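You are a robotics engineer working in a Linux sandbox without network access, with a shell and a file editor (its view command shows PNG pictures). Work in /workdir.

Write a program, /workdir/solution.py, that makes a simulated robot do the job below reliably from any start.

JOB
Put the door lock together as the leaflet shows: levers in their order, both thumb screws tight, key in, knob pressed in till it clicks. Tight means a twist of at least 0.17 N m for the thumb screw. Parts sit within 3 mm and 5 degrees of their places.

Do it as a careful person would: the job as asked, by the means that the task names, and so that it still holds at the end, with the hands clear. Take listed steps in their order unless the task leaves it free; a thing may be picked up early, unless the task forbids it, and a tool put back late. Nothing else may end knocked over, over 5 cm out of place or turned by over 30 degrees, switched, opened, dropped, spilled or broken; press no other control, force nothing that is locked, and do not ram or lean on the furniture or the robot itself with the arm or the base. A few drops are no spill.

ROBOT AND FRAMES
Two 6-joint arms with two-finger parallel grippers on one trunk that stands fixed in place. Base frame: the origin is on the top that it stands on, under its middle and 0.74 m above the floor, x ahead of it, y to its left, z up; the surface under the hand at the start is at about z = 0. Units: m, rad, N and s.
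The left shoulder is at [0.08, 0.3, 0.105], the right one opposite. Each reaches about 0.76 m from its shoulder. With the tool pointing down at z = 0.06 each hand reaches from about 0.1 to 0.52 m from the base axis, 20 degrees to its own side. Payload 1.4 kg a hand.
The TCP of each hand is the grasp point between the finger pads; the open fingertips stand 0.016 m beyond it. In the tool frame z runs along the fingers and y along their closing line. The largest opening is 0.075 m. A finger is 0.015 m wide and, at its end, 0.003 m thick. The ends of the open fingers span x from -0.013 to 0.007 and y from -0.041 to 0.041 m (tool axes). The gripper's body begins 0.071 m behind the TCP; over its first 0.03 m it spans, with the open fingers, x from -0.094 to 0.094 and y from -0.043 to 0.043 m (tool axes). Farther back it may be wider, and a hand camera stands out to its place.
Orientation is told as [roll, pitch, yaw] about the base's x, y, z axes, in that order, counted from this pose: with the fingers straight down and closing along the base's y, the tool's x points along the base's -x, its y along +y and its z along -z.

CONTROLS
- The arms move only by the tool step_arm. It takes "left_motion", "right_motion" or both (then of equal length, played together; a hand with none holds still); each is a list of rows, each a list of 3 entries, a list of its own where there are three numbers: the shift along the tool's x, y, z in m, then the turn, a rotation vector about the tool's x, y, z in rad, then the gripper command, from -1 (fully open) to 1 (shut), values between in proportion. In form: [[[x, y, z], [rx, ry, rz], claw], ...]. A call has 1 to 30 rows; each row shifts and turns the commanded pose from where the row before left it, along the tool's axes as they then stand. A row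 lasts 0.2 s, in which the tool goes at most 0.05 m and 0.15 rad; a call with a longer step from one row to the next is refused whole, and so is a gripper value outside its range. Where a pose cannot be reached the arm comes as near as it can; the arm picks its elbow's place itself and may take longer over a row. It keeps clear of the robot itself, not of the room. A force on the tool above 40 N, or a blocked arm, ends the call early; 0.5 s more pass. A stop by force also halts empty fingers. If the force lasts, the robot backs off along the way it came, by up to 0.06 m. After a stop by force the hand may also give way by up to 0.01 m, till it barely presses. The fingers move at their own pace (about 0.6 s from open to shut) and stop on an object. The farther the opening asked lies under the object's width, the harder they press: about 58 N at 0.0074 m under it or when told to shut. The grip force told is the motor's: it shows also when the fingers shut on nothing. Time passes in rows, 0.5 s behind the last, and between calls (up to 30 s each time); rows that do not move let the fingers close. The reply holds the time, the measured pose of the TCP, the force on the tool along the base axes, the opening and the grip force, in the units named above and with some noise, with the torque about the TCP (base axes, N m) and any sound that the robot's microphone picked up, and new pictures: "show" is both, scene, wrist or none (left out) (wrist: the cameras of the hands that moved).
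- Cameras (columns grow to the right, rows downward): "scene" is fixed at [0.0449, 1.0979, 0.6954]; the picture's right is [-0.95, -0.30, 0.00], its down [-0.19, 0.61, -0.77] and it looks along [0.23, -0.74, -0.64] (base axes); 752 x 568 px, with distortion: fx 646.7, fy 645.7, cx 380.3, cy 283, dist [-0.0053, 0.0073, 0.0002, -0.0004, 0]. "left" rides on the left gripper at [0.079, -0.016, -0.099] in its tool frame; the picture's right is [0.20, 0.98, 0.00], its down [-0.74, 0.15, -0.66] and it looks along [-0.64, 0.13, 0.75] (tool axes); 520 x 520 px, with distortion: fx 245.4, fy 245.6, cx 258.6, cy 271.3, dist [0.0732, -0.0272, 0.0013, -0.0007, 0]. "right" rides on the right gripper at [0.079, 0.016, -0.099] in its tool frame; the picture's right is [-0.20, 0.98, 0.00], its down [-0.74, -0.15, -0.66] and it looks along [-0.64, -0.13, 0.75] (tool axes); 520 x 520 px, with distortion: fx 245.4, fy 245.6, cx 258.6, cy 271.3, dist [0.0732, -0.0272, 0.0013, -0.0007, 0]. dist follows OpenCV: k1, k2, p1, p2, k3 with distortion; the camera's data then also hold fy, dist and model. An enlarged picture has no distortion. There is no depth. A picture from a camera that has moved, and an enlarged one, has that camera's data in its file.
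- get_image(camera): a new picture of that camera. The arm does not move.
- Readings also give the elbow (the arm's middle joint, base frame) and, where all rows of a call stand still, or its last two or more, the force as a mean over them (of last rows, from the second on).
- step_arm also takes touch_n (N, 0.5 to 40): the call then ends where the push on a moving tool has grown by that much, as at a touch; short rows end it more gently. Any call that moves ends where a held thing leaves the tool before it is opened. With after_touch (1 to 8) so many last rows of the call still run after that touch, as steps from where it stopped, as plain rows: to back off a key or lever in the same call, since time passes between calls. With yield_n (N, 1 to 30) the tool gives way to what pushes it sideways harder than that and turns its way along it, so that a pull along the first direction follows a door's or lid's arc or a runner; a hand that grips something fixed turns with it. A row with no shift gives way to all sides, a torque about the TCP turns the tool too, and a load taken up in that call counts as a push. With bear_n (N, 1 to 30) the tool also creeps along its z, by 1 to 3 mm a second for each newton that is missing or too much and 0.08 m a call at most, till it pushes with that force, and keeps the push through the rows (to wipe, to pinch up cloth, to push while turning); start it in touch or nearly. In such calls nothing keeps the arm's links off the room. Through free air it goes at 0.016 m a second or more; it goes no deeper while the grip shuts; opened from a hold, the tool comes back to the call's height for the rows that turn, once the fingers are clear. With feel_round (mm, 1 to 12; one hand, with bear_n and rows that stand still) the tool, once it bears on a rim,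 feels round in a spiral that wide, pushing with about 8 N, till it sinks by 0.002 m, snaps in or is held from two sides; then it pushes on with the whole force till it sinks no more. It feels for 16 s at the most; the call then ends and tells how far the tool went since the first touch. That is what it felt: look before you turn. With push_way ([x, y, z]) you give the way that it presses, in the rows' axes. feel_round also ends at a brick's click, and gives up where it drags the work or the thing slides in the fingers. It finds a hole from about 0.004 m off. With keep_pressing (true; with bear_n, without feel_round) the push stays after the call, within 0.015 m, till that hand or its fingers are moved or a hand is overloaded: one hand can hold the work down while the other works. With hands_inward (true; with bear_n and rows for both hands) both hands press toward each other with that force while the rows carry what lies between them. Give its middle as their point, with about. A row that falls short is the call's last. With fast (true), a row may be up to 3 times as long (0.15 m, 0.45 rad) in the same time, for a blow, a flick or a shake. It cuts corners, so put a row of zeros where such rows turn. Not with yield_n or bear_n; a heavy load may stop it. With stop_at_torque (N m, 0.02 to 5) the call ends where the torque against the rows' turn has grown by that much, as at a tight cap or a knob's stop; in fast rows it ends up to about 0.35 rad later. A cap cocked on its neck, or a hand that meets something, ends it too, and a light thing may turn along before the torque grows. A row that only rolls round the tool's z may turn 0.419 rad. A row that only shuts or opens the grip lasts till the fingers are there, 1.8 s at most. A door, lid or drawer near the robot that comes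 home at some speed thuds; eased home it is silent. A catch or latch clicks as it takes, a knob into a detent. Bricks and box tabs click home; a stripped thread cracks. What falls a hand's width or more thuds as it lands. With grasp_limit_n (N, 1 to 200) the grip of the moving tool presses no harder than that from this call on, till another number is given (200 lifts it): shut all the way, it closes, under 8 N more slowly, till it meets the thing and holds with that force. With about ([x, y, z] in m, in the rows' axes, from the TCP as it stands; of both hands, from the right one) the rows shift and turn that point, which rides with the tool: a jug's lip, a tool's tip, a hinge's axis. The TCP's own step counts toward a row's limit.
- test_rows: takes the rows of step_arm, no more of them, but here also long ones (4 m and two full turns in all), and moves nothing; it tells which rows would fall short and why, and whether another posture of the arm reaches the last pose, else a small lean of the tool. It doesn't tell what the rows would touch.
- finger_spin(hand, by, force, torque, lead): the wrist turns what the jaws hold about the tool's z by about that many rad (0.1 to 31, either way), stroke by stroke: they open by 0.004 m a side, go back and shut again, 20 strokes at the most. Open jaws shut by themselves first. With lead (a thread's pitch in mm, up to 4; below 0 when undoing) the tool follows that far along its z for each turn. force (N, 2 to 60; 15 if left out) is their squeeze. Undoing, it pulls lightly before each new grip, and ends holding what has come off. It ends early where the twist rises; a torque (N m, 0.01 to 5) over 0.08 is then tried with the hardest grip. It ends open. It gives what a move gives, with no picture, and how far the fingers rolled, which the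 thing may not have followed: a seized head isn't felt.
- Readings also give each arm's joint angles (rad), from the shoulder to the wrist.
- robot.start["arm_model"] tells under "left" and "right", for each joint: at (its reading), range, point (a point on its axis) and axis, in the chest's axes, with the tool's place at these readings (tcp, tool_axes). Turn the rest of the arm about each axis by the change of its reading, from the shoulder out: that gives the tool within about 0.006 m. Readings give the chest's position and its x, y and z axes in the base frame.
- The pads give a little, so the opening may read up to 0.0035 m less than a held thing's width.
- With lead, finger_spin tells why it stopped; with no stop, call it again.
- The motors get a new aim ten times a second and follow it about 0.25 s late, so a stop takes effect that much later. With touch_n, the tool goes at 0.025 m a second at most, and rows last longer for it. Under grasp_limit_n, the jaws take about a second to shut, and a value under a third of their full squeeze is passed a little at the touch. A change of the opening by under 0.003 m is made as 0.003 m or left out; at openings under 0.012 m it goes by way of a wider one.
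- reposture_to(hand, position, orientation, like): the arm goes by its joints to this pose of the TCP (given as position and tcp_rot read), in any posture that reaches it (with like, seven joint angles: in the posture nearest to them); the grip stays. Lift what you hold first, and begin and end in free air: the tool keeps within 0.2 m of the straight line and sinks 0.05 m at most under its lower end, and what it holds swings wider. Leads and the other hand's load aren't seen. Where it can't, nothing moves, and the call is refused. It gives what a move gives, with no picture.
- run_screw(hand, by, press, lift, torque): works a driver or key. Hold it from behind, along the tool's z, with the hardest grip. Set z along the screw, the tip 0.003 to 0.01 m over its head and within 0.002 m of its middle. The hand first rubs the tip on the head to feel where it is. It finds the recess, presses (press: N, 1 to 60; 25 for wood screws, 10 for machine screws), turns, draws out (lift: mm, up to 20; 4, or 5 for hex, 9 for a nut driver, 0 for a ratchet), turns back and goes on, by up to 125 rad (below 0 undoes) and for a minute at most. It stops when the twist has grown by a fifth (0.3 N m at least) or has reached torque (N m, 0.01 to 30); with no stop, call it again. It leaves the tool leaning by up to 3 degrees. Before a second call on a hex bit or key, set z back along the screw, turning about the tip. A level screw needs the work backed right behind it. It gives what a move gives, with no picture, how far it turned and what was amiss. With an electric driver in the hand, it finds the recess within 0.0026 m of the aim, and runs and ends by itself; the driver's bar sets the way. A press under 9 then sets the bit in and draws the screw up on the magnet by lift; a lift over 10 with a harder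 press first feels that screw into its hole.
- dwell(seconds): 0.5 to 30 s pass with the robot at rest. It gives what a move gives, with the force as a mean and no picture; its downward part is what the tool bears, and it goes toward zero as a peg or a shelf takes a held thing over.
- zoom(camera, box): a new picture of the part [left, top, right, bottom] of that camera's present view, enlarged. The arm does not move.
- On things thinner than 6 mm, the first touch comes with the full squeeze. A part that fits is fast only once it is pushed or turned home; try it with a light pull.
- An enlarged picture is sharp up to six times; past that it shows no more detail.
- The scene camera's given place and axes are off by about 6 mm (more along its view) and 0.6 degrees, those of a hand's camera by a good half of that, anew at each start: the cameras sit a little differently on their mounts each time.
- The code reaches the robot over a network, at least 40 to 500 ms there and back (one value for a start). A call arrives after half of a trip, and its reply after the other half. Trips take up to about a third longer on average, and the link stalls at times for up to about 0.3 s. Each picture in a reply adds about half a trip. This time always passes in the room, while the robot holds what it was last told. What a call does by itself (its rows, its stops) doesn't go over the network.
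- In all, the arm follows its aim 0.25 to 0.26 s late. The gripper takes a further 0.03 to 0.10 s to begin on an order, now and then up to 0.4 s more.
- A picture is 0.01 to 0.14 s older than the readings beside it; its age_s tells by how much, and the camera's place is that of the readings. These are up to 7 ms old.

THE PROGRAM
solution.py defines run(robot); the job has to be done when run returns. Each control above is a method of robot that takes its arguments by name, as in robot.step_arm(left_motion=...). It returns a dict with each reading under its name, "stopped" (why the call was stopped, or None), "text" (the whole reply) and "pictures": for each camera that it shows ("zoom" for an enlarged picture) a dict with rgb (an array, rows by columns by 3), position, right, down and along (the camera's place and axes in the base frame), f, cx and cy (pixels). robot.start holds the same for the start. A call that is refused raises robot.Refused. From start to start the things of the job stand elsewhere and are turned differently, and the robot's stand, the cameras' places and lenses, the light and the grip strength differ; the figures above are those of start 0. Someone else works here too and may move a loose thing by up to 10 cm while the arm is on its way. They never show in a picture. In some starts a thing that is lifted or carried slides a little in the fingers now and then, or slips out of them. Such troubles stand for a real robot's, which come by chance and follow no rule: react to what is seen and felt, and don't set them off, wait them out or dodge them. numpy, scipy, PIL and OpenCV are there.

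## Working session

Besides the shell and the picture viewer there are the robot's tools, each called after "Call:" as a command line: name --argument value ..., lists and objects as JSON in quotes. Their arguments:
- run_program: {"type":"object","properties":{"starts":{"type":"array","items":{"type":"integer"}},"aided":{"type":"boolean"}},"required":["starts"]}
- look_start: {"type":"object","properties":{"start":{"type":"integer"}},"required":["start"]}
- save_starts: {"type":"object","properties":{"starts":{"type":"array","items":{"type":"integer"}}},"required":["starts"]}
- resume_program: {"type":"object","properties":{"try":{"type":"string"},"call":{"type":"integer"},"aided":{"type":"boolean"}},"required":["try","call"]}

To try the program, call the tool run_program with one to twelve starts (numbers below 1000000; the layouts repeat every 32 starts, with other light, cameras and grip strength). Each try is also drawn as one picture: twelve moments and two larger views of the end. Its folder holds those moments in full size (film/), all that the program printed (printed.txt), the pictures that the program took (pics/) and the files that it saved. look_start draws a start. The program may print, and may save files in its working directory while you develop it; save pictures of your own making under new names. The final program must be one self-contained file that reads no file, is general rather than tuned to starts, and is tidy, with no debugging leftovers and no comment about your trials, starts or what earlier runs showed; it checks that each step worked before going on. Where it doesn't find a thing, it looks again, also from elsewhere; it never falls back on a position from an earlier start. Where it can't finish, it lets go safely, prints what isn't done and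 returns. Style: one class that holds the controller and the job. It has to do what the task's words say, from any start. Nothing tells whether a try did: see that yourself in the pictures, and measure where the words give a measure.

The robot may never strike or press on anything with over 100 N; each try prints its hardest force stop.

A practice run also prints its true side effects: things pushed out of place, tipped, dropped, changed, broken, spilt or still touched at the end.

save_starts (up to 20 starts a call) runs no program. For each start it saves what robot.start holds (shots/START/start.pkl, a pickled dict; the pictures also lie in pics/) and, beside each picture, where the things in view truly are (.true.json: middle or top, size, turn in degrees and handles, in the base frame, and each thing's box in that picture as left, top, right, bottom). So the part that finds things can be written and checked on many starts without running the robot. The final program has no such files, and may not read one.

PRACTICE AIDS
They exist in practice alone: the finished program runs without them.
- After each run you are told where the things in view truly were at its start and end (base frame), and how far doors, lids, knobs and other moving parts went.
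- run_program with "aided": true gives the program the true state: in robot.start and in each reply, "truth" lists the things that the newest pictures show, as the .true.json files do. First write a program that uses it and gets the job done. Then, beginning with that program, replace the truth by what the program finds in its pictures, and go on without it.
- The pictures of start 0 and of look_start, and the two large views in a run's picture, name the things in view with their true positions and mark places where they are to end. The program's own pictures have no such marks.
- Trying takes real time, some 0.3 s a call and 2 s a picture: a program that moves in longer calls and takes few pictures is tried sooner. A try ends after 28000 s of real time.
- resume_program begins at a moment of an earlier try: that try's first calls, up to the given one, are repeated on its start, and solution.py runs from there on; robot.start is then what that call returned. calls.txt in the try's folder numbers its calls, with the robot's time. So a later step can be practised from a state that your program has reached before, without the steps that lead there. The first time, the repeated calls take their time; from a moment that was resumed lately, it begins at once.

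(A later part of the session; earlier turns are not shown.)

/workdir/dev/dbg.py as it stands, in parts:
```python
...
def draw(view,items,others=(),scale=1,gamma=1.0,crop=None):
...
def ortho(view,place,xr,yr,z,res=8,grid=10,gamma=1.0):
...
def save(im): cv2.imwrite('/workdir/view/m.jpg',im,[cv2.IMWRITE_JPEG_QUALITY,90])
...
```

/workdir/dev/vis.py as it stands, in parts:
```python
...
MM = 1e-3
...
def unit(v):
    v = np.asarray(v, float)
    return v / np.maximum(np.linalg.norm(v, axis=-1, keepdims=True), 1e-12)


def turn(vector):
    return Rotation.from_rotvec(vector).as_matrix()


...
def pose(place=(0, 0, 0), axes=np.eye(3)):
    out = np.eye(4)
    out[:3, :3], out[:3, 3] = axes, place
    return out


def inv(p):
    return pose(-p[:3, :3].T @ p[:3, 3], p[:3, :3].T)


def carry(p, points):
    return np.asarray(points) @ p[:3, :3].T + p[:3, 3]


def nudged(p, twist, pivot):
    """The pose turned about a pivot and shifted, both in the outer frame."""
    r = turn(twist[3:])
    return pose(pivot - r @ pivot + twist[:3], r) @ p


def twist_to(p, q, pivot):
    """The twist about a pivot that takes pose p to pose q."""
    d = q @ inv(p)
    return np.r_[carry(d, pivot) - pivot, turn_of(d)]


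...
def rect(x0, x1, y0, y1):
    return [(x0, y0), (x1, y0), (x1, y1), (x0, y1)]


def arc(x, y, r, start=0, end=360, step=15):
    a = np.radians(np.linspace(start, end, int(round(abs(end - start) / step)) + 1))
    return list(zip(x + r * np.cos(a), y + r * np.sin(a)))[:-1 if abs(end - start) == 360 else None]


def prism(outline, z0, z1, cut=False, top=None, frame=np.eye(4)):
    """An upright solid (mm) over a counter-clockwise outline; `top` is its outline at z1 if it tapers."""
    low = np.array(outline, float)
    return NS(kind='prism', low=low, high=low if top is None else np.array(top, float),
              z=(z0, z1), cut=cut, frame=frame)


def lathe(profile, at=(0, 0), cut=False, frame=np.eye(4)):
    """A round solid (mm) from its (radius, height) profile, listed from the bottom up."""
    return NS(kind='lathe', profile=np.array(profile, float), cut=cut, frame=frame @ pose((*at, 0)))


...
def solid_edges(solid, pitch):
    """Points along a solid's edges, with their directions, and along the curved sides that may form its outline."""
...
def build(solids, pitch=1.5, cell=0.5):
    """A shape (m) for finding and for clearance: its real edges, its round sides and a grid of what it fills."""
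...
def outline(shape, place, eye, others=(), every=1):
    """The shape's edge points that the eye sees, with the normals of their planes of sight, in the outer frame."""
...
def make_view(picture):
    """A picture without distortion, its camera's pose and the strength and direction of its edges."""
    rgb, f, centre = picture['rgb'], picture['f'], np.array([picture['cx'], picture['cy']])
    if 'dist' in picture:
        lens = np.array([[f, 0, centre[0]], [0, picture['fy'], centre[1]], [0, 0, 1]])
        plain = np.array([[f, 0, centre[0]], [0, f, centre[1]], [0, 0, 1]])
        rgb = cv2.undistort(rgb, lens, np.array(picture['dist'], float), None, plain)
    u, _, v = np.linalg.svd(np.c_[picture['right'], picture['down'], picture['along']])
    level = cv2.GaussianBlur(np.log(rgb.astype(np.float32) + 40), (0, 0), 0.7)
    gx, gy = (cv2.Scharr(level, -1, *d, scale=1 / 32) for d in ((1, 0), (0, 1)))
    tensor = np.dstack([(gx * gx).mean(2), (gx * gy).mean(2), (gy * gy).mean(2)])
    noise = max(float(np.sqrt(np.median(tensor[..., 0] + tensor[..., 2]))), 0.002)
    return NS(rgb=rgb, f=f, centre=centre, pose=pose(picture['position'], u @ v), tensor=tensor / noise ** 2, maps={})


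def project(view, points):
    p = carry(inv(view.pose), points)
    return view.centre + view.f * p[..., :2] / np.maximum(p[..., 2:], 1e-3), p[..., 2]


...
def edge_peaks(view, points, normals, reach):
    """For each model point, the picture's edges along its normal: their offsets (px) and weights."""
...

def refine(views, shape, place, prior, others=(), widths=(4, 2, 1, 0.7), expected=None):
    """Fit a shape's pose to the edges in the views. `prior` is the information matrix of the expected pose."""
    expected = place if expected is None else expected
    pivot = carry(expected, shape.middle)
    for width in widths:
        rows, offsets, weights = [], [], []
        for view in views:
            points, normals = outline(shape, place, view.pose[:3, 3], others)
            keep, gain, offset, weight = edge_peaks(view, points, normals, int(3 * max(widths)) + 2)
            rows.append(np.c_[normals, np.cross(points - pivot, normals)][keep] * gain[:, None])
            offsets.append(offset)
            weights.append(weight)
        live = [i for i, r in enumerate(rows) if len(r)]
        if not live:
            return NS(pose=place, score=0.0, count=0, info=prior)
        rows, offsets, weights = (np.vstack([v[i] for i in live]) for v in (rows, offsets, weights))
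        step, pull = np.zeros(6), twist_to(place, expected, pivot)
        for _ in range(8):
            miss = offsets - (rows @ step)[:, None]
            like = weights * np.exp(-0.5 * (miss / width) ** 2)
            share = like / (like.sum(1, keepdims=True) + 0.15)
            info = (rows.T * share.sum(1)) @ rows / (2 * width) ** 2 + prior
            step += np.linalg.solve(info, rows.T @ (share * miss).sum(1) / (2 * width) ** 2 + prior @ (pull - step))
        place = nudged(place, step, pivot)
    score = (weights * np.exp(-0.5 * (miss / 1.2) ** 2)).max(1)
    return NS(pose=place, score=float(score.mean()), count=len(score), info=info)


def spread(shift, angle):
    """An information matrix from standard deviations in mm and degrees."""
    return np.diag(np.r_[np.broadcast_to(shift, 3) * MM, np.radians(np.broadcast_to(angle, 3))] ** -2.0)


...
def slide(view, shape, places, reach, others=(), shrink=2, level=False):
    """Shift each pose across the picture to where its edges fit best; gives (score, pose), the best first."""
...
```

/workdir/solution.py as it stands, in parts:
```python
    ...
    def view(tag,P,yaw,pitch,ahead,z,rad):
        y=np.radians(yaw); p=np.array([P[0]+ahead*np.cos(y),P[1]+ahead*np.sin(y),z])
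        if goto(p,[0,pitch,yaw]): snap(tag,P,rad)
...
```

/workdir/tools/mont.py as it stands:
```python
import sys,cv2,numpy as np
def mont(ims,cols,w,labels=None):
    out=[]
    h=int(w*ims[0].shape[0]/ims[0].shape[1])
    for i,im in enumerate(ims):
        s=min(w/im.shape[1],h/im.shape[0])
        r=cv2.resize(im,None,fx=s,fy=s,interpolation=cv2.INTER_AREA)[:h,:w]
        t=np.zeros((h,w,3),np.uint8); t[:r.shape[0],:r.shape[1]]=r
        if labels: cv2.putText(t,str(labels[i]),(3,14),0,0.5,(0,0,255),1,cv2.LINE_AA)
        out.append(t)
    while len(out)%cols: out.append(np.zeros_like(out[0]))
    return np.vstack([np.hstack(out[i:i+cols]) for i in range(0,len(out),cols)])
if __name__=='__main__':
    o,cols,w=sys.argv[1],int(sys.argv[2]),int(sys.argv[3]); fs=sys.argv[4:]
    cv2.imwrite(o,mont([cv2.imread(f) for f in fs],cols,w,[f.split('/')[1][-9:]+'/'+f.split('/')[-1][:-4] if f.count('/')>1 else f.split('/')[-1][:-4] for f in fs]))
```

View /workdir/view/m.jpg

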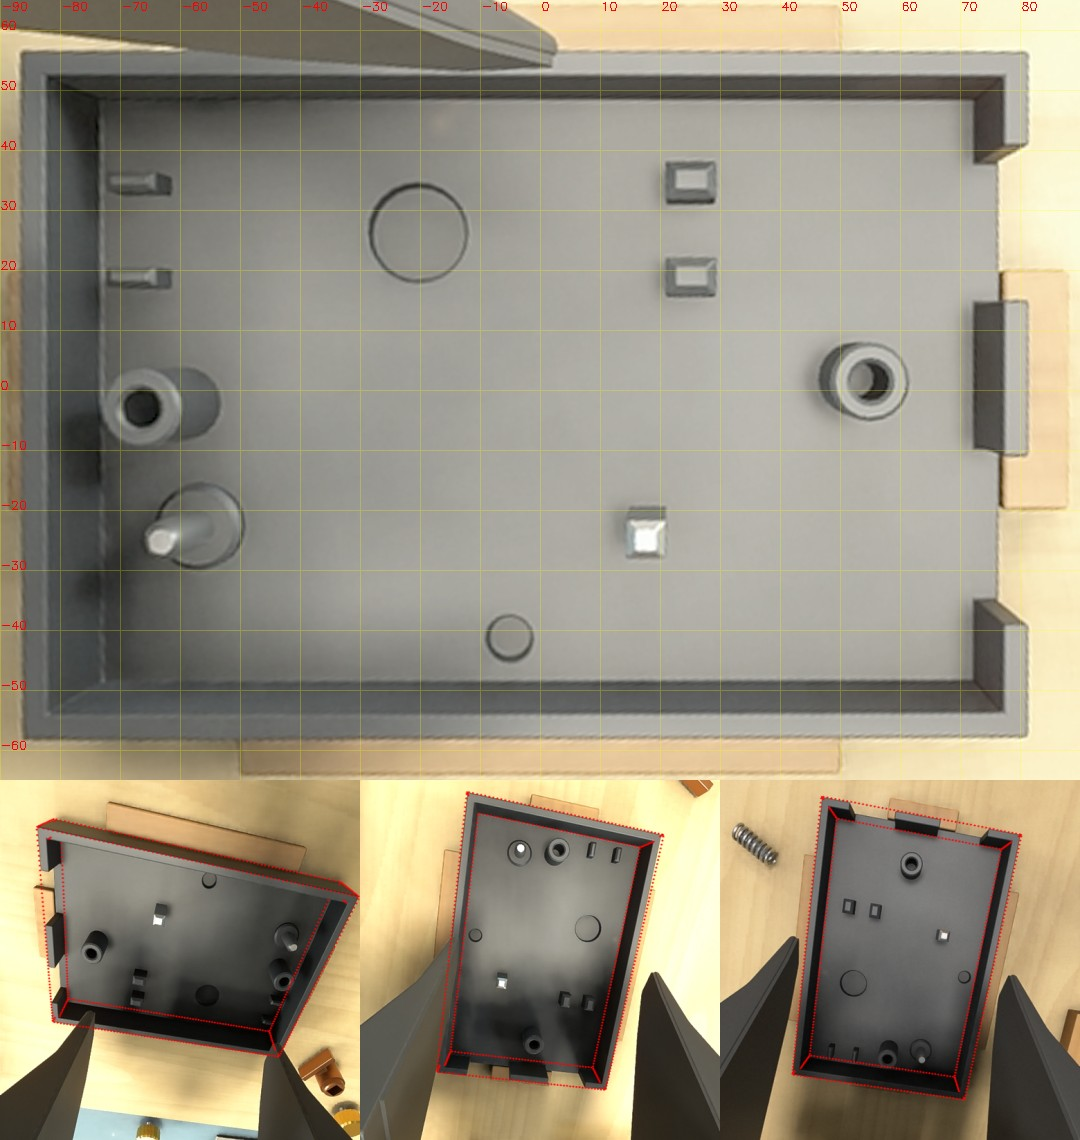

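```bash
cd /workdir; cat > dev/fitgeo.py <<'E'
from dbg import *
from scipy.spatial import cKDTree
def raw(solids,pitch):
    e,s=(np.vstack(x) for x in zip(*(solid_edges(k,pitch) for k in solids))); return e,s
def rawpts(es,eye):
    e,s=es; P=[e[:,:3]*MM]
    if len(s):
        centre,axis,radius,slope=s[:,:3]*MM,s[:,3:6],s[:,6]*MM,s[:,7]
        h=np.sum((eye-centre)*axis,1); out=eye-centre-h[:,None]*axis
        cos=(radius-slope*h)/np.maximum(np.linalg.norm(out,axis=1),1e-9)
        for sg in (1,-1):
            side=cos[:,None]*unit(out)+sg*np.sqrt(1-np.minimum(cos**2,1))[:,None]*np.cross(axis,unit(out)); P.append(centre+radius[:,None]*side)
    return np.vstack(P)
def fitgeo(fn,par,free,obs,widths=(4,3,2,2,1.5,1,1,.7,.7),pitch=1.0,cell=.5,sig=1.0,prior=None,quiet=False):
    """obs: list of NS(view(s), pose, others, prior, expected)"""
    par=dict(par); p0=dict(par); k=len(free)
    for width in widths:
        sh=build(fn(NS(**par)),pitch,cell); base=raw(fn(NS(**par)),pitch); pert=[]
        for n in free:
            for d in (1e-3,-1e-3):
                r=raw(fn(NS(**{**par,n:par[n]+d})),pitch)
                if r[0].shape==base[0].shape and r[1].shape==base[1].shape: break
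            else: r=base
            pert.append((r,d))
        D=[]
        for o in obs:
            rows=[];offs=[];ws=[];pivot=carry(o.pose,sh.middle)
            for v in o.views:
                eye=v.pose[:3,3]; pts,nr=outline(sh,o.pose,eye,getattr(v,'others',()))
                keep,gain,off,w=edge_peaks(v,pts,nr,14)
                if not keep.any(): continue
                e=carry(inv(o.pose),eye); b=rawpts(base,e); idx=cKDTree(b).query(carry(inv(o.pose),pts))[1]; nl=nr@o.pose[:3,:3]
                G=np.array([np.sum((rawpts(r,e)[idx]-b[idx])/d*nl,1) for r,d in pert]).T.reshape(len(pts),k)
                rows.append(np.c_[nr,np.cross(pts-pivot,nr),G][keep]*gain[:,None]);offs.append(off);ws.append(w)
            D.append((np.vstack(rows),np.vstack(offs),np.vstack(ws),pivot))
        n=len(obs); x=np.zeros(6*n+k)
        for it in range(6):
            H=np.zeros((len(x),)*2); g=np.zeros(len(x)); sc=[]
            for i,(A,off,w,pivot) in enumerate(D):
                ix=np.r_[6*i:6*i+6,6*n:6*n+k]; miss=off-(A@x[ix])[:,None]
                like=w*np.exp(-.5*(miss/width)**2); s=like/(like.sum(1,keepdims=True)+.15)
                H[np.ix_(ix,ix)]+=(A.T*s.sum(1))@A/(2*width)**2; g[ix]+=A.T@(s*miss).sum(1)/(2*width)**2
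                o=obs[i]; pr=getattr(o,'prior',spread(10,5)); pull=twist_to(o.pose,getattr(o,'expected',o.pose),pivot)
                H[np.ix_(ix[:6],ix[:6])]+=pr; g[ix[:6]]+=pr@(pull-x[ix[:6]])
                sc.append((w*np.exp(-.5*(miss/1.2)**2)).max(1).mean())
            ix=np.arange(6*n,6*n+k); H[ix,ix]+=1/sig**2; g[ix]+=(np.array([p0[f]-par[f] for f in free])-x[ix])/sig**2
            x+=np.linalg.solve(H,g)
        for i,o in enumerate(obs): o.pose=nudged(o.pose,x[6*i:6*i+6],D[i][3]); o.score=sc[i]
        for f,d in zip(free,x[6*n:]): par[f]+=d
    sd=np.sqrt(np.diag(np.linalg.inv(H)))[6*n:]
    if not quiet: print('scores',np.round(sc,2)); print(', '.join('%s=%.2f%s'%(f,par[f],'(%.1f)'%s if s>.1 else '') for f,s in zip(free,sd)))
    return par,build(fn(NS(**par)),pitch,cell)
E
cat > tools/g_case.py <<'E'
import sys,time; sys.path.insert(0,'/workdir/dev')
from fitgeo import *
def fn(p):
    S=[prism(rect(-p.L,p.L,-p.W,p.W),0,p.H),prism(rect(-p.l,p.l,-p.w,p.w),p.F,30,cut=True),
       prism(rect(70,80,p.a0,p.a1),p.F,30,cut=True),prism(rect(70,80,p.b0,p.b1),p.F,30,cut=True),
       prism(rect(p.l,p.L,p.b1,p.a0),p.F,p.H),
       lathe([(p.fr,p.fz),(p.fr,p.F)],(p.fx,p.fy),cut=True),lathe([(p.kr,p.fz),(p.kr,p.F)],(p.kx,p.ky),cut=True)]
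    del S[4]
    S+=[prism(rect(p.l,p.L,p.b1,p.a0),p.H-.001,p.H)][:0]
    for x,y in ((p.s1x,p.s1y),(p.s2x,p.s2y)):
        S+=[lathe([(p.sr,p.F),(p.sr,p.sh)],(x,y)),lathe([(p.shr,10),(p.shr,p.sh)],(x,y),cut=True)]
    S+=[lathe([(p.pc,p.F),(p.pc,p.pch),(p.pr,p.pch),(p.pr,p.ph0),(p.pt,p.ph)],(p.px,p.py))]
    def post(x,y,a,b,h0,h1,ca,cb): return [prism(rect(x-a,x+a,y-b,y+b),p.F,h0),prism(rect(x-a,x+a,y-b,y+b),h0,h1,top=rect(x-ca,x+ca,y-cb,y+cb))]
    S+=post(p.tx,p.ty,p.ta,p.ta,p.th0,p.th,p.tc,p.tc)
    for y in (p.g1,p.g2): S+=post(p.gx,y,p.ga,p.gb,p.gh0,p.gh,p.gca,p.gcb)
    for y in (p.r1,p.r2): S+=post(p.rx,y,p.ra,p.rb,p.rh0,p.rh,p.rca,p.rcb)
    return S
def fn2(p):
    S=fn(p)
    # edges where the cuts meet the outer faces
    S[2]=prism(rect(p.l,p.L,p.a0,p.a1),p.F,p.H,cut=True); S[3]=prism(rect(p.l,p.L,p.b0,p.b1),p.F,p.H,cut=True); S[1]=prism(rect(-p.l,p.l,-p.w,p.w),p.F,p.H,cut=True)
    return S
par=dict(L=76,W=52,H=27,l=72,w=48,F=4,a0=14.5,a1=37.5,b0=-35,b1=-9.5,fr=8.1,fz=2.5,fx=-20.3,fy=26,kr=3.8,kx=-5,ky=-41,s1x=-59,s1y=-2,s2x=52,s2y=2,sr=6,sh=26,shr=3,
 pc=7,pch=7,pr=3,ph0=22,pt=2,ph=25,px=-55,py=-22,tx=17.5,ty=-22,ta=3,th0=23,th=25,tc=1.7,gx=25,g1=18.5,g2=33.5,ga=4,gb=3,gh0=12,gh=14,gca=2.5,gcb=1.5,rx=-65.5,r1=18.3,r2=33.7,ra=4,rb=1.6,rh0=10,rh=11.5,rca=3,rcb=.6)
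res=pickle.load(open('view/casefits.pkl','rb'))
sh=build(fn2(NS(**par)),1.5); obs=[]
for z,p in res:
    v=make_view(z); eye=v.pose[:3,3]
    H=[nudged(p,np.r_[unit(p[:3,3]-eye)*d,Z*np.radians(a)],p[:3,3]) for a in (-1,0,1) for d in (-.004,0,.004)]
    f=max((refine([v],sh,q,spread(20,5),widths=(6,4,3,2,1,.7)) for _,q in slide(v,sh,H,.01)[:3]),key=lambda f:f.score)
    if f.score>.42 and f.count>700: obs.append(NS(views=[v],pose=f.pose))
print(len(obs))
par,sh=fitgeo(fn2,par,[k for k in par if k not in ('L',)],obs,sig=1.5)
pickle.dump(par,open('view/case_par.pkl','wb'))
save(mont([draw(o.views[0],[(sh,o.pose)],scale=1.5,gamma=.55) for o in (obs[0],obs[3])],2,780))
E
time python3 tools/g_case.py
```

```text
20
scores [0.67 0.66 0.69 0.68 0.7  0.67 0.68 0.75 0.66 0.73 0.6  0.63 0.62 0.65 0.68 0.63 0.67 0.74 0.58 0.72]
W=51.97, H=28.59(0.2), l=72.19, w=48.14, F=8.57(0.2), a0=14.17, a1=37.76, b0=-34.77, b1=-9.35, fr=8.23, fz=8.29(0.2), fx=-19.95, fy=25.94, kr=3.99, kx=-4.95, ky=-41.06, s1x=-58.17, s1y=-1.94, s2x=52.10, s2y=2.07, sr=5.94, sh=27.83(0.2), shr=2.91, pc=6.99, pch=11.83(0.2), pr=2.96, ph0=25.21(0.4), pt=1.90, ph=28.41(0.2), px=-55.15, py=-22.02, tx=17.99, ty=-22.02, ta=2.94, th0=26.74(0.2), th=25.00(1.5), tc=1.70(1.5), gx=25.01, g1=18.43, g2=33.64, ga=4.01, gb=2.94, gh0=18.18(0.2), gh=18.18(0.2), gca=4.01, gcb=2.97, rx=-66.17, r1=18.62, r2=33.76, ra=5.84, rb=1.68, rh0=8.84(0.2), rh=8.91(0.3), rca=5.86, rcb=0.77(1.3)
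real	1m1.067s
user	1m3.956s
sys	0m0.652s
```

View /workdir/view/m.jpg

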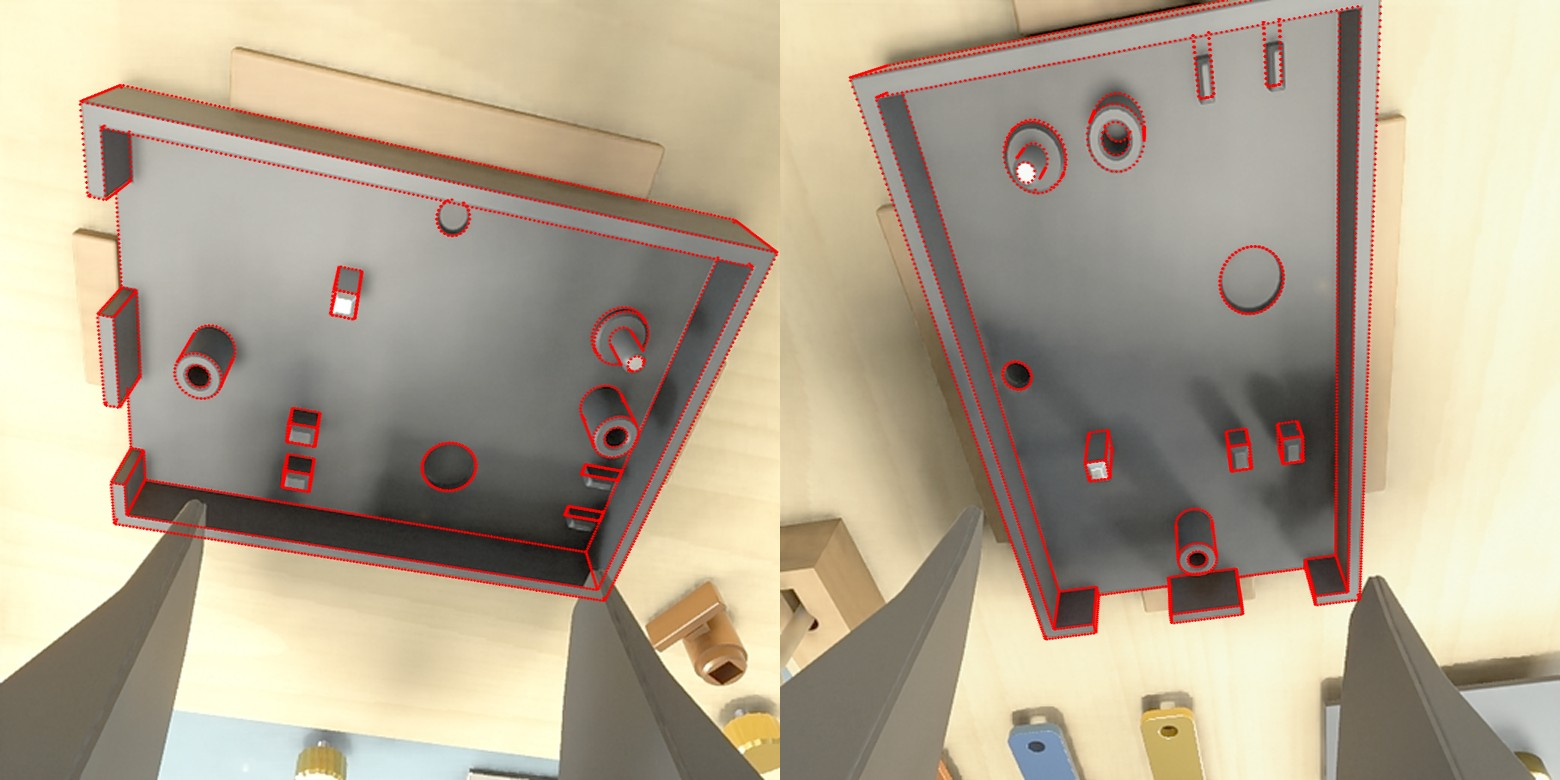

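```bash
cd /workdir; cat >> dev/fitgeo.py <<'E'
def scene_obs(name,runs=('005_start2','005_start9','005_start14','005_start22')):
    for r in runs:
        things,out=pickle.load(open(f'/workdir/runs/{r}/zooms.pkl','rb'))
        for t,p in out:
            if name in t['name']: yield t,make_view(p)
def hand_obs(name,runs=('007_start14','007_start22')):
    for r in runs:
        tr,sh=pickle.load(open(f'/workdir/runs/{r}/shots.pkl','rb'))
        for s in sh:
            if name in s['tag']: yield [t for t in tr if name in t['name']][0],make_view(s['zoom'])
def locate(v,sh,p,reach=.02,angs=(-3,0,3),ds=(-.005,0,.005),prior=spread(15,3),n=4):
    eye=v.pose[:3,3]; m=carry(p,sh.middle)
    H=[nudged(p,np.r_[unit(m-eye)*d,Z*np.radians(a)],m) for a in angs for d in ds]
    return max((refine([v],sh,q,prior,widths=(6,4,3,2,1,.7)) for _,q in slide(v,sh,H,reach,shrink=3)[:n]),key=lambda f:f.score)
E
python3 - <<'E'
import re
s=open('/workdir/tools/g_case.py').read()
i=s.index("res=pickle.load")
s=s[:i]+'''
par=pickle.load(open('view/case_par.pkl','rb'))
par.update(H=27,F=7,fz=5,sh=26.3,pch=10.2,ph0=24,ph=26.8,th0=25.1,th=26.8,gh0=16.6,gh=18.5,gca=2.5,gcb=1.4,rx=-66,ra=4,rb=1.5,rh0=14,rh=15,rca=3,rcb=.6,r1=18.5,r2=33.5)
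sh=build(fn2(NS(**par)),1.5); obs=[]
for t,v in list(hand_obs('case'))[:13]+list(scene_obs('case')):
    f=locate(v,sh,tp(t,-.014))
    if f.score>.5 and f.count>600: obs.append(NS(views=[v],pose=f.pose))
par,sh=fitgeo(fn2,par,[k for k in par if k not in ('L','H')],obs,sig=1.,widths=(3,2,2,1.5,1,1,.7,.7))
pickle.dump(par,open('view/case_par2.pkl','wb'))
save(mont([draw(o.views[0],[(sh,o.pose)],scale=1.5,gamma=.55,crop=5) for o in (obs[-1],obs[-2])],2,780))
'''
open('/workdir/tools/g_case2.py','w').write(s)
E
python3 tools/g_case2.py; cp view/m.jpg view/m1.jpg
cat > tools/t4.py <<'E'
import sys,time; sys.path.insert(0,'/workdir/dev')
from fitgeo import *
ims=[]
for name,box,dz in (('latch',(67.5,21,12),-.010),('dead',(62.5,12,3),-.010),('blued',(50,11,4.4),-.002)):
    t,v=list(hand_obs(name))[0]
    sh=build([prism(rect(-box[0],box[0],-box[1],box[1]),0,box[2])],1.5,1)
    f=locate(v,sh,tp(t,dz),ds=(0,),prior=spread(2,1))
    ims.append(ortho(v,f.pose,(-75,75),(-26,26) if name=='latch' else (-18,18),box[2],res=8))
save(np.vstack(ims))
E
python3 tools/t4.py
```

```text
scores [0.66 0.64 0.68 0.67 0.68 0.69 0.67 0.71 0.68 0.71 0.6  0.61 0.62 0.61 0.63 0.69 0.65]
W=52.00, l=72.25, w=48.25, F=7.01, a0=14.17, a1=37.85, b0=-34.81, b1=-9.34, fr=8.21, fz=6.75, fx=-19.97, fy=26.02, kr=3.96, kx=-4.97, ky=-41.09, s1x=-58.19, s1y=-1.95, s2x=52.12, s2y=2.05, sr=5.92, sh=26.22, shr=2.89, pc=6.98, pch=10.18, pr=2.95, ph0=24.65(0.3), pt=1.88, ph=26.67, px=-55.19, py=-22.03, tx=17.98, ty=-22.04, ta=2.95, th0=25.20, th=26.57, tc=1.66, gx=25.02, g1=18.46, g2=33.70, ga=3.98, gb=2.92, gh0=16.57, gh=16.58, gca=4.01, gcb=2.96, rx=-65.97, r1=18.51, r2=33.74, ra=5.70, rb=1.52, rh0=14.47, rh=15.60, rca=5.89, rcb=0.75
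```

View /workdir/view/m1.jpg

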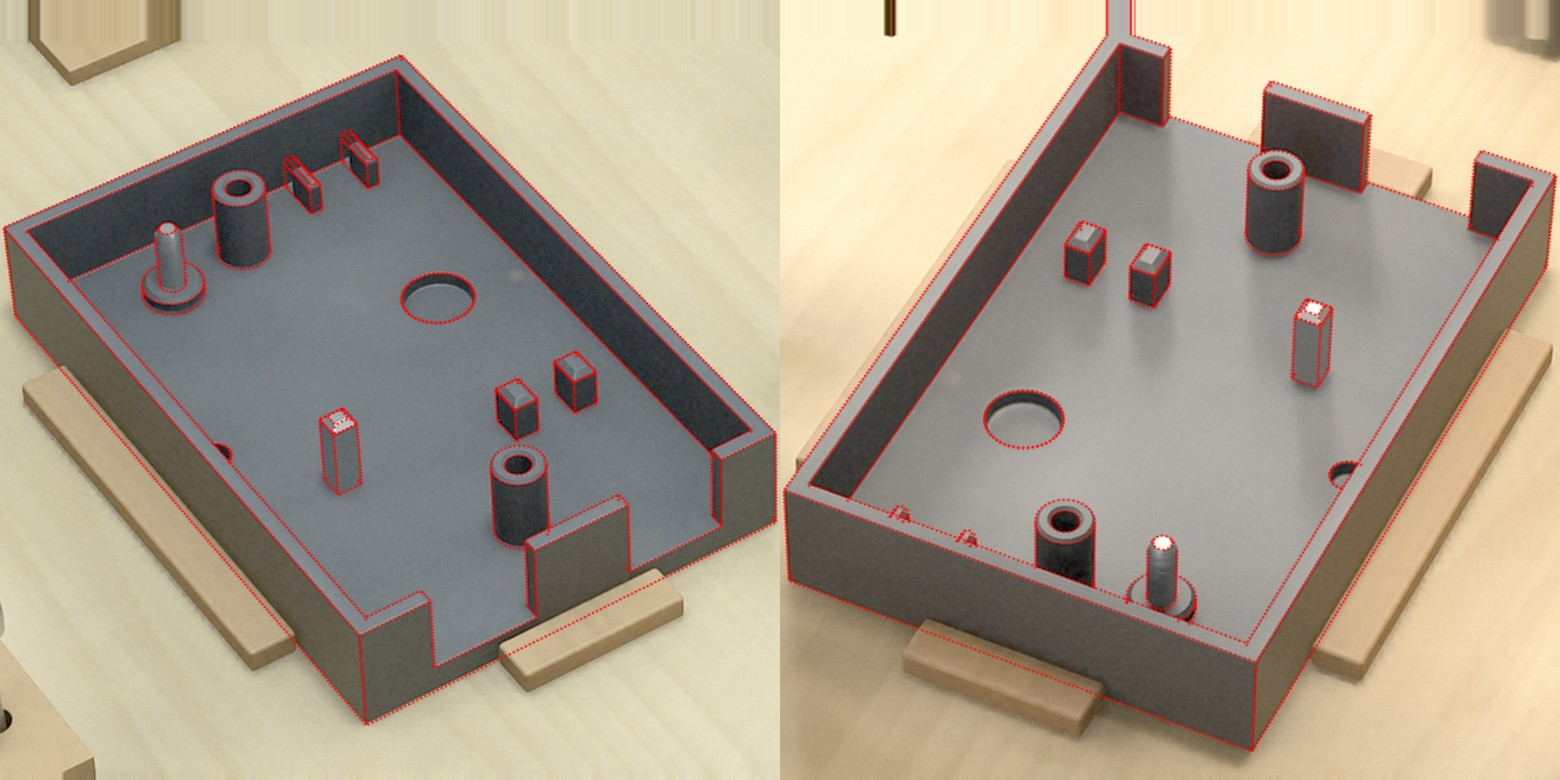

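View /workdir/view/m.jpg

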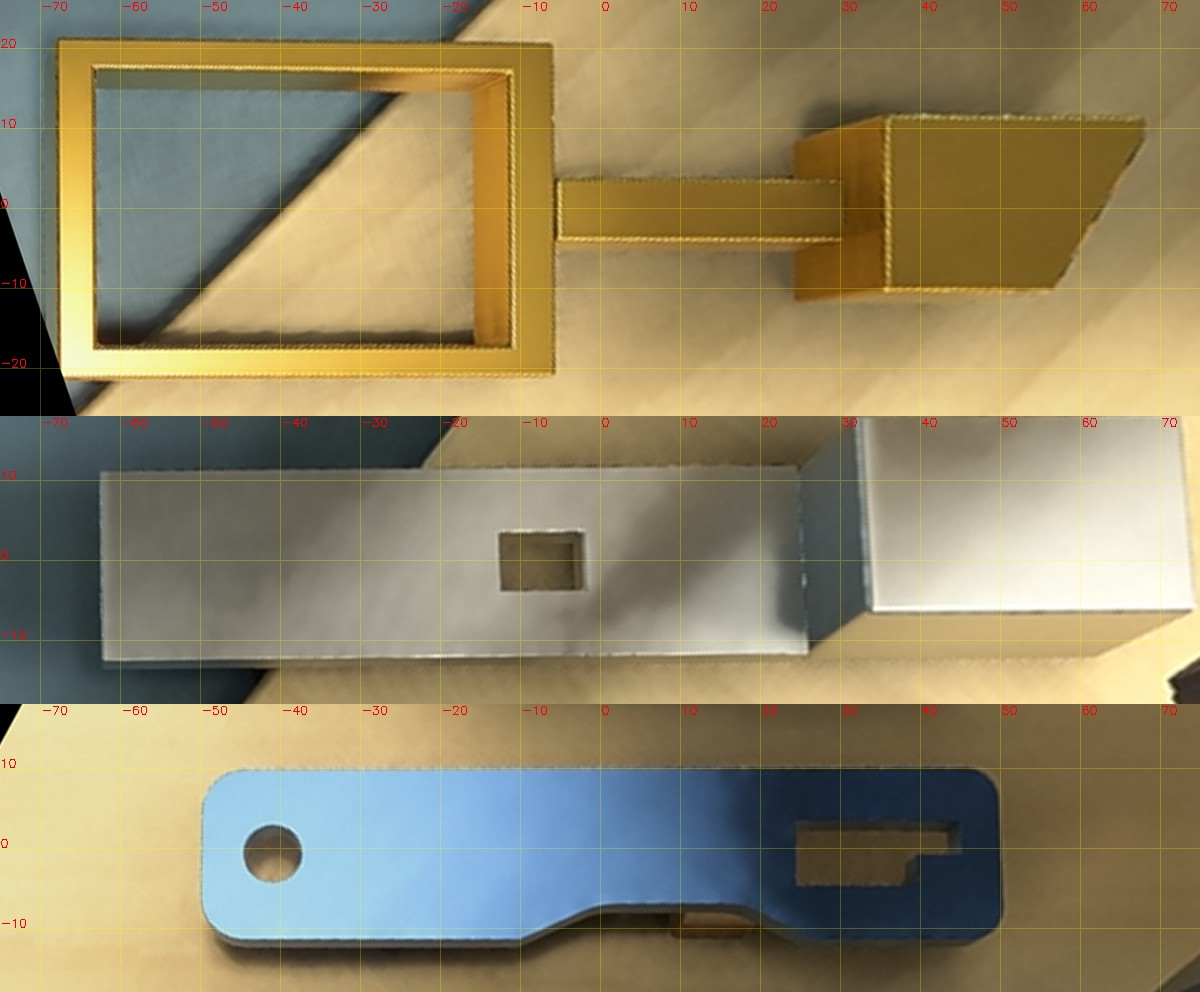

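```bash
cd /workdir; python3 - <<'E'
import sys; sys.path.insert(0,'/workdir/dev')
from fitgeo import *
ims=[]
for t,v in scene_obs('knob'):
    c=project(v,np.array(t['centre']))[0]; ims.append(cv2.getRectSubPix(v.rgb[...,::-1].copy(),(440,440),tuple(c)))
for t,v in hand_obs('key',('007_start14',)): ims.append(v.rgb[...,::-1].copy())
ims.append(list(scene_obs('cover'))[0][1].rgb[...,::-1].copy())
tr,sh=pickle.load(open('runs/007_start14/shots.pkl','rb'))
for i in (29,30,32): ims.append((255*(sh[i]['zoom']['rgb'][...,::-1]/255)**.6).astype(np.uint8))
ims.append(sh[27]['zoom']['rgb'][::-1,::-1,::-1].copy())
save(mont(ims,4,400))
E
```

```text
(no output)
```

View /workdir/view/m.jpg

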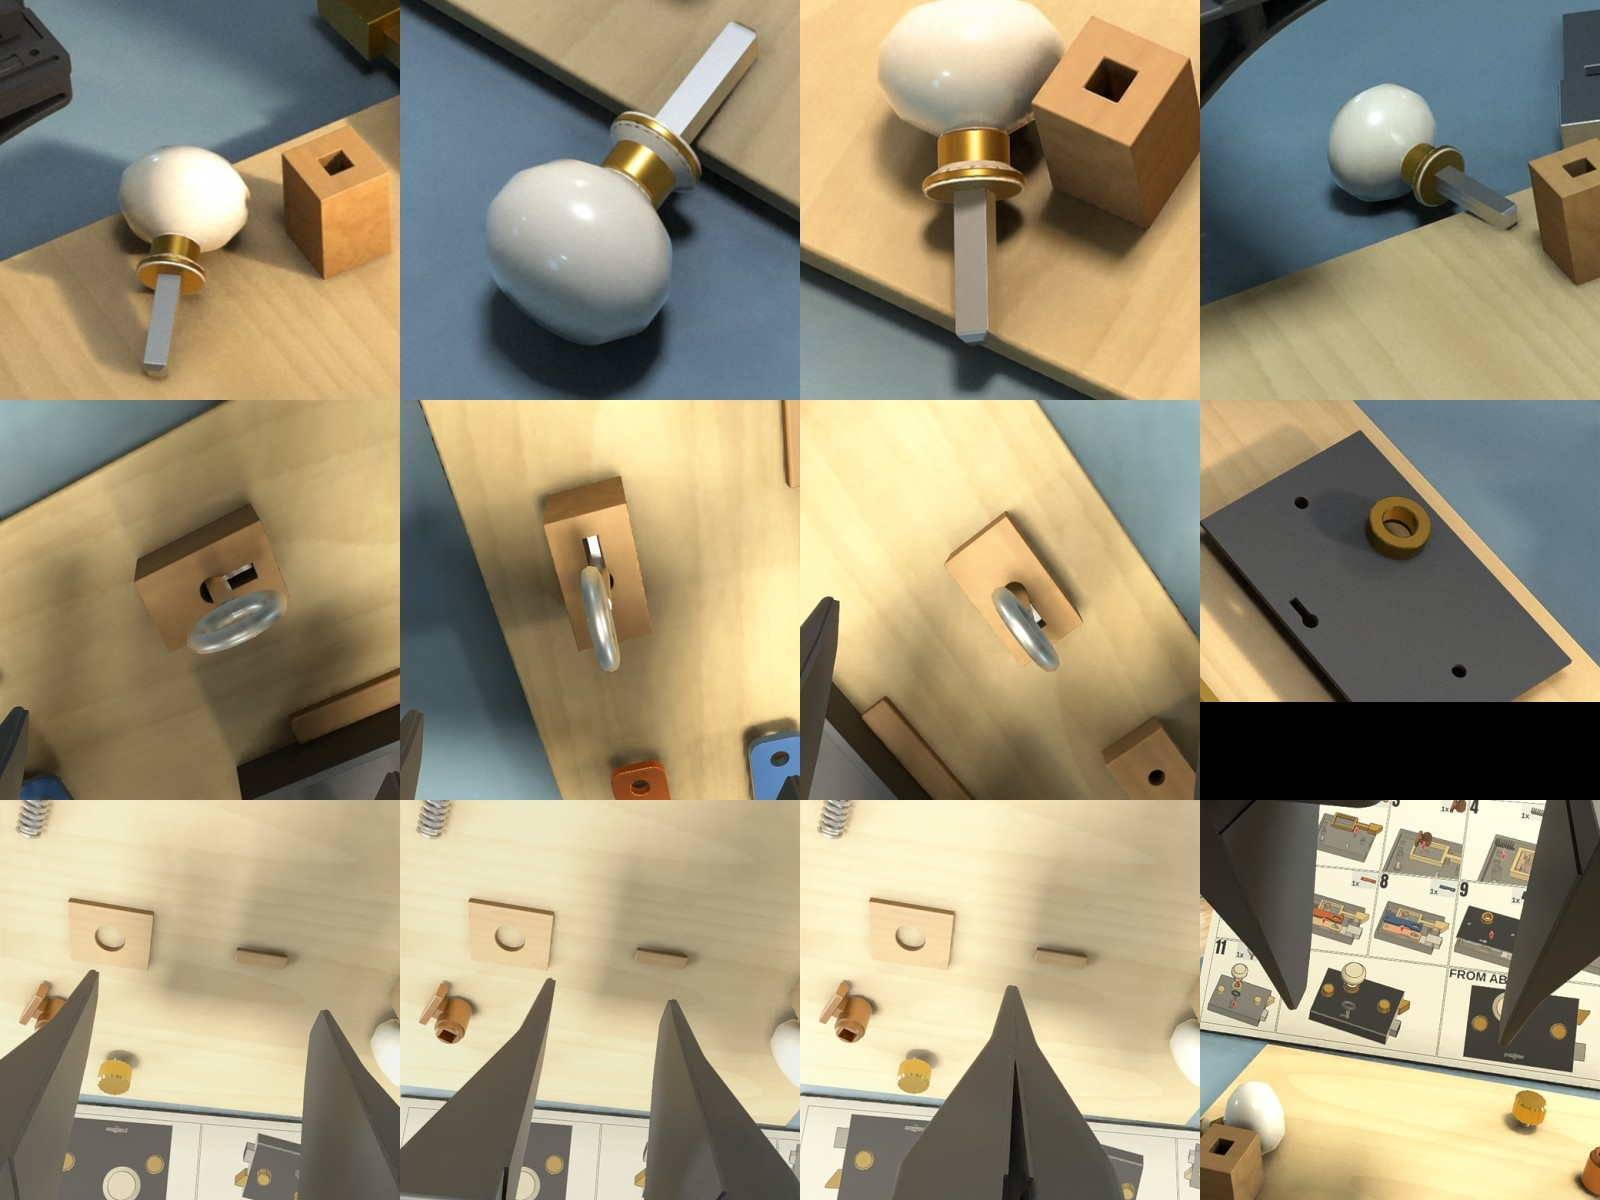

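```bash
cd /workdir; python3 - <<'E'
s=open('dev/vis.py').read()
s=s.replace("""    level = cv2.GaussianBlur(np.log(rgb.astype(np.float32) + 40), (0, 0), 0.7)
    gx, gy = (cv2.Scharr(level, -1, *d, scale=1 / 32) for d in ((1, 0), (0, 1)))
""","""    level = cv2.GaussianBlur(rgb.astype(np.float32), (0, 0), 0.7)
    local = cv2.GaussianBlur(level, (0, 0), 4) + 40
    gx, gy = (cv2.Scharr(level, -1, *d, scale=1 / 32) / local for d in ((1, 0), (0, 1)))
""")
open('dev/vis.py','w').write(s)
E
cat > tools/g_parts.py <<'E'
import sys,time; sys.path.insert(0,'/workdir/dev')
from fitgeo import *
def latch(p):
    return [prism([(p.x0,-p.w),(p.x1,-p.w),(p.x1,p.w),(p.x0,p.w)],0,p.h),prism(rect(p.i0,p.i1,-p.iw,p.iw),0,p.h,cut=True),
      prism(rect(p.x1,p.x2,-p.s,p.s),0,p.sh),prism([(p.x2,-p.hw),(p.x3,-p.hw),(p.x4,p.yb),(p.x4,p.hw),(p.x2,p.hw)],0,p.H)]
def dead(p):
    return [prism(rect(p.x0,p.x1,-p.w,p.w),0,p.h),prism(rect(p.x1,p.x2,-p.hw,p.hw),0,p.H),prism(rect(p.a,p.b,-p.c,p.c),0,p.h,cut=True)]
def lever(p):
    r=p.r
    o=arc(-p.L+r,-p.w+r,r,180,270,22.5)+[(p.b0,-p.w),(p.b1,p.by),(p.b2,p.by),(p.b3,-p.w)]+arc(p.L-r,-p.w+r,r,270,360,22.5)+arc(p.L-r,p.w-r,r,0,90,22.5)+arc(-p.L+r,p.w-r,r,90,180,22.5)
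    return [prism(o,0,p.h),lathe([(p.hr,0),(p.hr,p.h)],(p.hx,p.hy),cut=True),prism([(p.g0,p.y0),(p.g1,p.y0),(p.g1,p.y1),(p.g2,p.y1),(p.g2,p.y2),(p.g0,p.y2)],0,p.h,cut=True)]
def follower(p):
    return [lathe([(p.r0,0),(p.r0,p.z0),(p.r,p.z0),(p.r,p.z1),(p.r2,p.z1),(p.r2,p.z2),(p.r3,p.H)]),prism(rect(-p.q,p.q,-p.q,p.q),10,p.H,cut=True),
      prism(rect(p.c0,p.c1,-p.cw,p.cw),p.cz0,p.cz1),prism(rect(p.c1,-5,-p.nw,p.nw),p.cz0,p.nz)]
def cover(p):
    return [prism(rect(-p.L,p.L,-p.W,p.W),0,p.h),lathe([(p.R,p.h),(p.R,p.H0),(p.R1,p.H)],(p.bx,p.by)),lathe([(p.r,0),(p.r,p.H)],(p.bx,p.by),cut=True),
      lathe([(p.sr,0),(p.sr,p.h)],(p.s1x,p.s1y),cut=True),lathe([(p.sr,0),(p.sr,p.h)],(p.s2x,p.s2y),cut=True),
      lathe([(p.kr,0),(p.kr,p.h)],(p.kx,p.ky),cut=True),prism(rect(p.k0,p.kx,p.ky-p.kw,p.ky+p.kw),0,p.h,cut=True)]
def screw(p):
    return [lathe([(p.s,0),(p.s,p.z0),(p.r,p.z0),(p.r,p.z1),(p.r1,p.H)])]
def knob(p):
    return [prism(rect(-p.t,p.t,-p.t,p.t),0,p.z0,top=rect(-p.q,p.q,-p.q,p.q)),prism(rect(-p.q,p.q,-p.q,p.q),p.z0,p.z1),
      lathe([(p.f,p.z1),(p.f,p.z2),(p.n,p.z3),(p.n,p.z4)]+[(getattr(p,'r%d'%i),getattr(p,'h%d'%i)) for i in range(7)])]
job=sys.argv[1]
J=dict(latch=(latch,dict(x0=-67.5,x1=-6,w=21,h=12,i0=-63,i1=-11.5,iw=17,x2=30,s=4,sh=12,hw=11,x3=52,x4=67.5,yb=10,H=19),['x0'],'latch',(0,0,-.0096)),
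 dead=(dead,dict(x0=-62.5,x1=25.5,x2=62.5,w=12,hw=12,h=3,H=19,a=-12.7,b=-2,c=3.6),['x0'],'dead',(0,0,-.0096)),
 lever=(lever,dict(L=50,w=11,r=5,b0=-10,b1=-1,by=-6.5,b2=18,b3=25,h=4.4,hr=3.6,hx=-41,hy=0,g0=24.5,g1=39,g2=45,y0=-4,y1=0,y2=4),['L'],'blued',(0,0,-.002)),
 follower=(follower,dict(r0=7.5,z0=3,r=9,z1=22.5,r2=7.5,z2=26.5,r3=6.5,H=28,q=4,c0=-17,c1=-13,cw=14,cz0=3.5,cz1=14,nw=3,nz=13.9),['H'],'follower',(.004,0,-.014)),
 cover=(cover,dict(L=76,W=52,h=4,R=15,H0=17,R1=14,H=18,bx=-20,by=26,r=8.2,sr=3.3,s1x=-58,s1y=-2,s2x=52,s2y=2,kr=4,kx=-5,ky=-41,k0=-17,kw=2.3),['L'],'cover',(0,0,-.009)),
 screw=(screw,dict(s=2.5,z0=11,r=11.3,z1=23.5,r1=10,H=25),['H'],'screw',(0,0,-.0125)),
 knob=(knob,dict(t=2.5,z0=2,q=3.5,z1=36,f=11,z2=38.5,n=7.5,z3=40,z4=48,r0=16,h0=52,r1=21.5,h1=58,r2=23,h2=65,r3=21.5,h3=72,r4=17,h4=78.5,r5=9,h5=83,r6=1,h6=84),['h6','r6'],'knob',(0,0,-.042)))
fn,par,fixed,name,off=J[job]
sh=build(fn(NS(**par)),1.); obs=[]
for t,v in list(hand_obs(name))+list(scene_obs(name)):
    if job=='knob':
        c=[]
        for a in range(0,360,5):
            for roll in (0,30,60):
                c.append(pose(t['centre'],turn(Z*np.radians(a))@turn(Y*np.radians(t['tilt']))@turn(Z*np.radians(roll)))@pose(off))
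        f=max((refine([v],sh,q,spread(5,10),widths=(6,4,3,2,1,.7)) for _,q in slide(v,sh,c,.02,shrink=3)[:8]),key=lambda f:f.score)
    else:
        if t['tilt']>1: continue
        f=locate(v,sh,tp(t)@pose(off),reach=.025,prior=spread(8,1.5))
    if f.score>.3: obs.append(NS(views=[v],pose=f.pose,prior=spread(6,1.5 if job!='knob' else 5),expected=f.pose))
par,sh=fitgeo(fn,par,[k for k in par if k not in fixed],obs,sig=1.5,widths=(6,5,4,3,2,2,1.5,1,1,.7,.7),pitch=.7)
pickle.dump(par,open(f'view/{job}_par.pkl','wb'))
cv2.imwrite(f'view/g_{job}.png',mont([draw(o.views[0],[(sh,o.pose)],scale=2 if job in('screw','follower') else 1,gamma=.7,crop=8) for o in (obs[0],obs[1],obs[-1],obs[-2])],4,400))
E
(for j in latch dead lever follower; do echo $j; python3 tools/g_parts.py $j; done > view/o1.txt 2>&1 &  for j in cover screw knob; do echo $j; python3 tools/g_parts.py $j; done > view/o2.txt 2>&1; wait); cat view/o1.txt view/o2.txt; python3 tools/g_case2.py
python3 -c "
import cv2,numpy as np
cv2.imwrite('view/m.jpg',np.vstack([cv2.imread(f'view/g_{j}.png') for j in ('follower','cover','screw','knob')]))"
```

```text
latch
scores [0.66 0.74 0.75 0.67 0.72 0.79 0.74]
x1=-5.18(0.1), w=20.79, h=11.92, i0=-63.29, i1=-10.49(0.1), iw=17.24, x2=33.40(0.2), s=3.76, sh=11.82, hw=10.70, x3=55.22(0.3), x4=67.08(0.3), yb=8.03(0.2), H=18.72
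dead
scores [0.53 0.85 0.53 0.63 0.76]
x1=25.59(0.4), x2=62.72(0.5), w=11.56(0.2), hw=11.81, h=0.05, H=16.32(0.1), a=-12.50(0.6), b=-2.25(0.7), c=3.30(0.3)
lever
Traceback (most recent call last):
  File "/workdir/tools/g_parts.py", line 45, in <module>
    par,sh=fitgeo(fn,par,[k for k in par if k not in fixed],obs,sig=1.5,widths=(6,5,4,3,2,2,1.5,1,1,.7,.7),pitch=.7)
           ~~~~~~^^^^^^^^^^^^^^^^^^^^^^^^^^^^^^^^^^^^^^^^^^^^^^^^^^^^^^^^^^^^^^^^^^^^^^^^^^^^^^^^^^^^^^^^^^^^^^^^^^^
  File "/workdir/dev/fitgeo.py", line 35, in fitgeo
    D.append((np.vstack(rows),np.vstack(offs),np.vstack(ws),pivot))
              ~~~~~~~~~^^^^^^
ValueError: need at least one array to concatenate
follower
scores [0.61 0.77 0.72 0.52 0.71 0.62 0.65 0.63 0.62]
r0=8.86, z0=3.00(1.5), r=8.95, z1=22.88, r2=7.44, z2=26.70(0.4), r3=6.57, q=4.33, c0=-16.70, c1=-12.26, cw=13.89, cz0=3.24(0.1), cz1=14.59, nw=4.05, nz=14.84
cover
scores [0.76 0.39 0.68 0.75]
W=52.00(0.1), h=0.01, R=14.80, H0=17.00(1.5), R1=14.00(1.5), H=12.13, bx=-20.11, by=26.14, r=8.91, sr=3.41, s1x=-58.05, s1y=-2.00, s2x=52.11, s2y=2.03, kr=3.84, kx=-4.93, ky=-41.08, k0=-17.63(0.1), kw=2.33
screw
scores [0.48 0.61 0.6  0.57 0.73 0.64 0.68 0.61]
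s=1.42(0.2), z0=11.15, r=11.35, z1=23.43, r1=9.89
knob
scores [0.52 0.31 0.44 0.62]
t=3.31(0.1), z0=2.56(0.1), q=3.92, z1=36.96, f=11.66, z2=36.96, n=8.29, z3=39.76, z4=49.95(0.1), r0=14.05(0.3), h0=51.58(0.3), r1=19.27(0.5), h1=58.45(0.8), r2=22.82(0.1), h2=64.56(0.3), r3=22.51, h3=72.94(0.2), r4=16.23(0.1), h4=80.15(0.1), r5=7.48(0.8), h5=81.55(0.3)
scores [0.65 0.63 0.67 0.65 0.67 0.67 0.65 0.7  0.67 0.69 0.59 0.59 0.61 0.61 0.63 0.68 0.65]
W=52.00, l=72.26, w=48.27, F=6.99, a0=14.19, a1=37.86, b0=-34.80, b1=-9.33, fr=8.23, fz=6.76, fx=-19.98, fy=26.03, kr=3.97, kx=-4.97, ky=-41.08, s1x=-58.20, s1y=-1.94, s2x=52.11, s2y=2.05, sr=5.92, sh=26.20, shr=2.94, pc=6.99, pch=10.17, pr=2.95, ph0=24.67(0.4), pt=1.87, ph=26.65, px=-55.20, py=-22.04, tx=17.97, ty=-22.04, ta=2.94, th0=25.20, th=26.55, tc=1.65, gx=25.01, g1=18.47, g2=33.71, ga=3.98, gb=2.92, gh0=16.59, gh=16.59, gca=4.00, gcb=2.95, rx=-66.01, r1=18.47, r2=33.71, ra=5.76, rb=1.50, rh0=14.56, rh=14.50, rca=2.25, rcb=1.53
```

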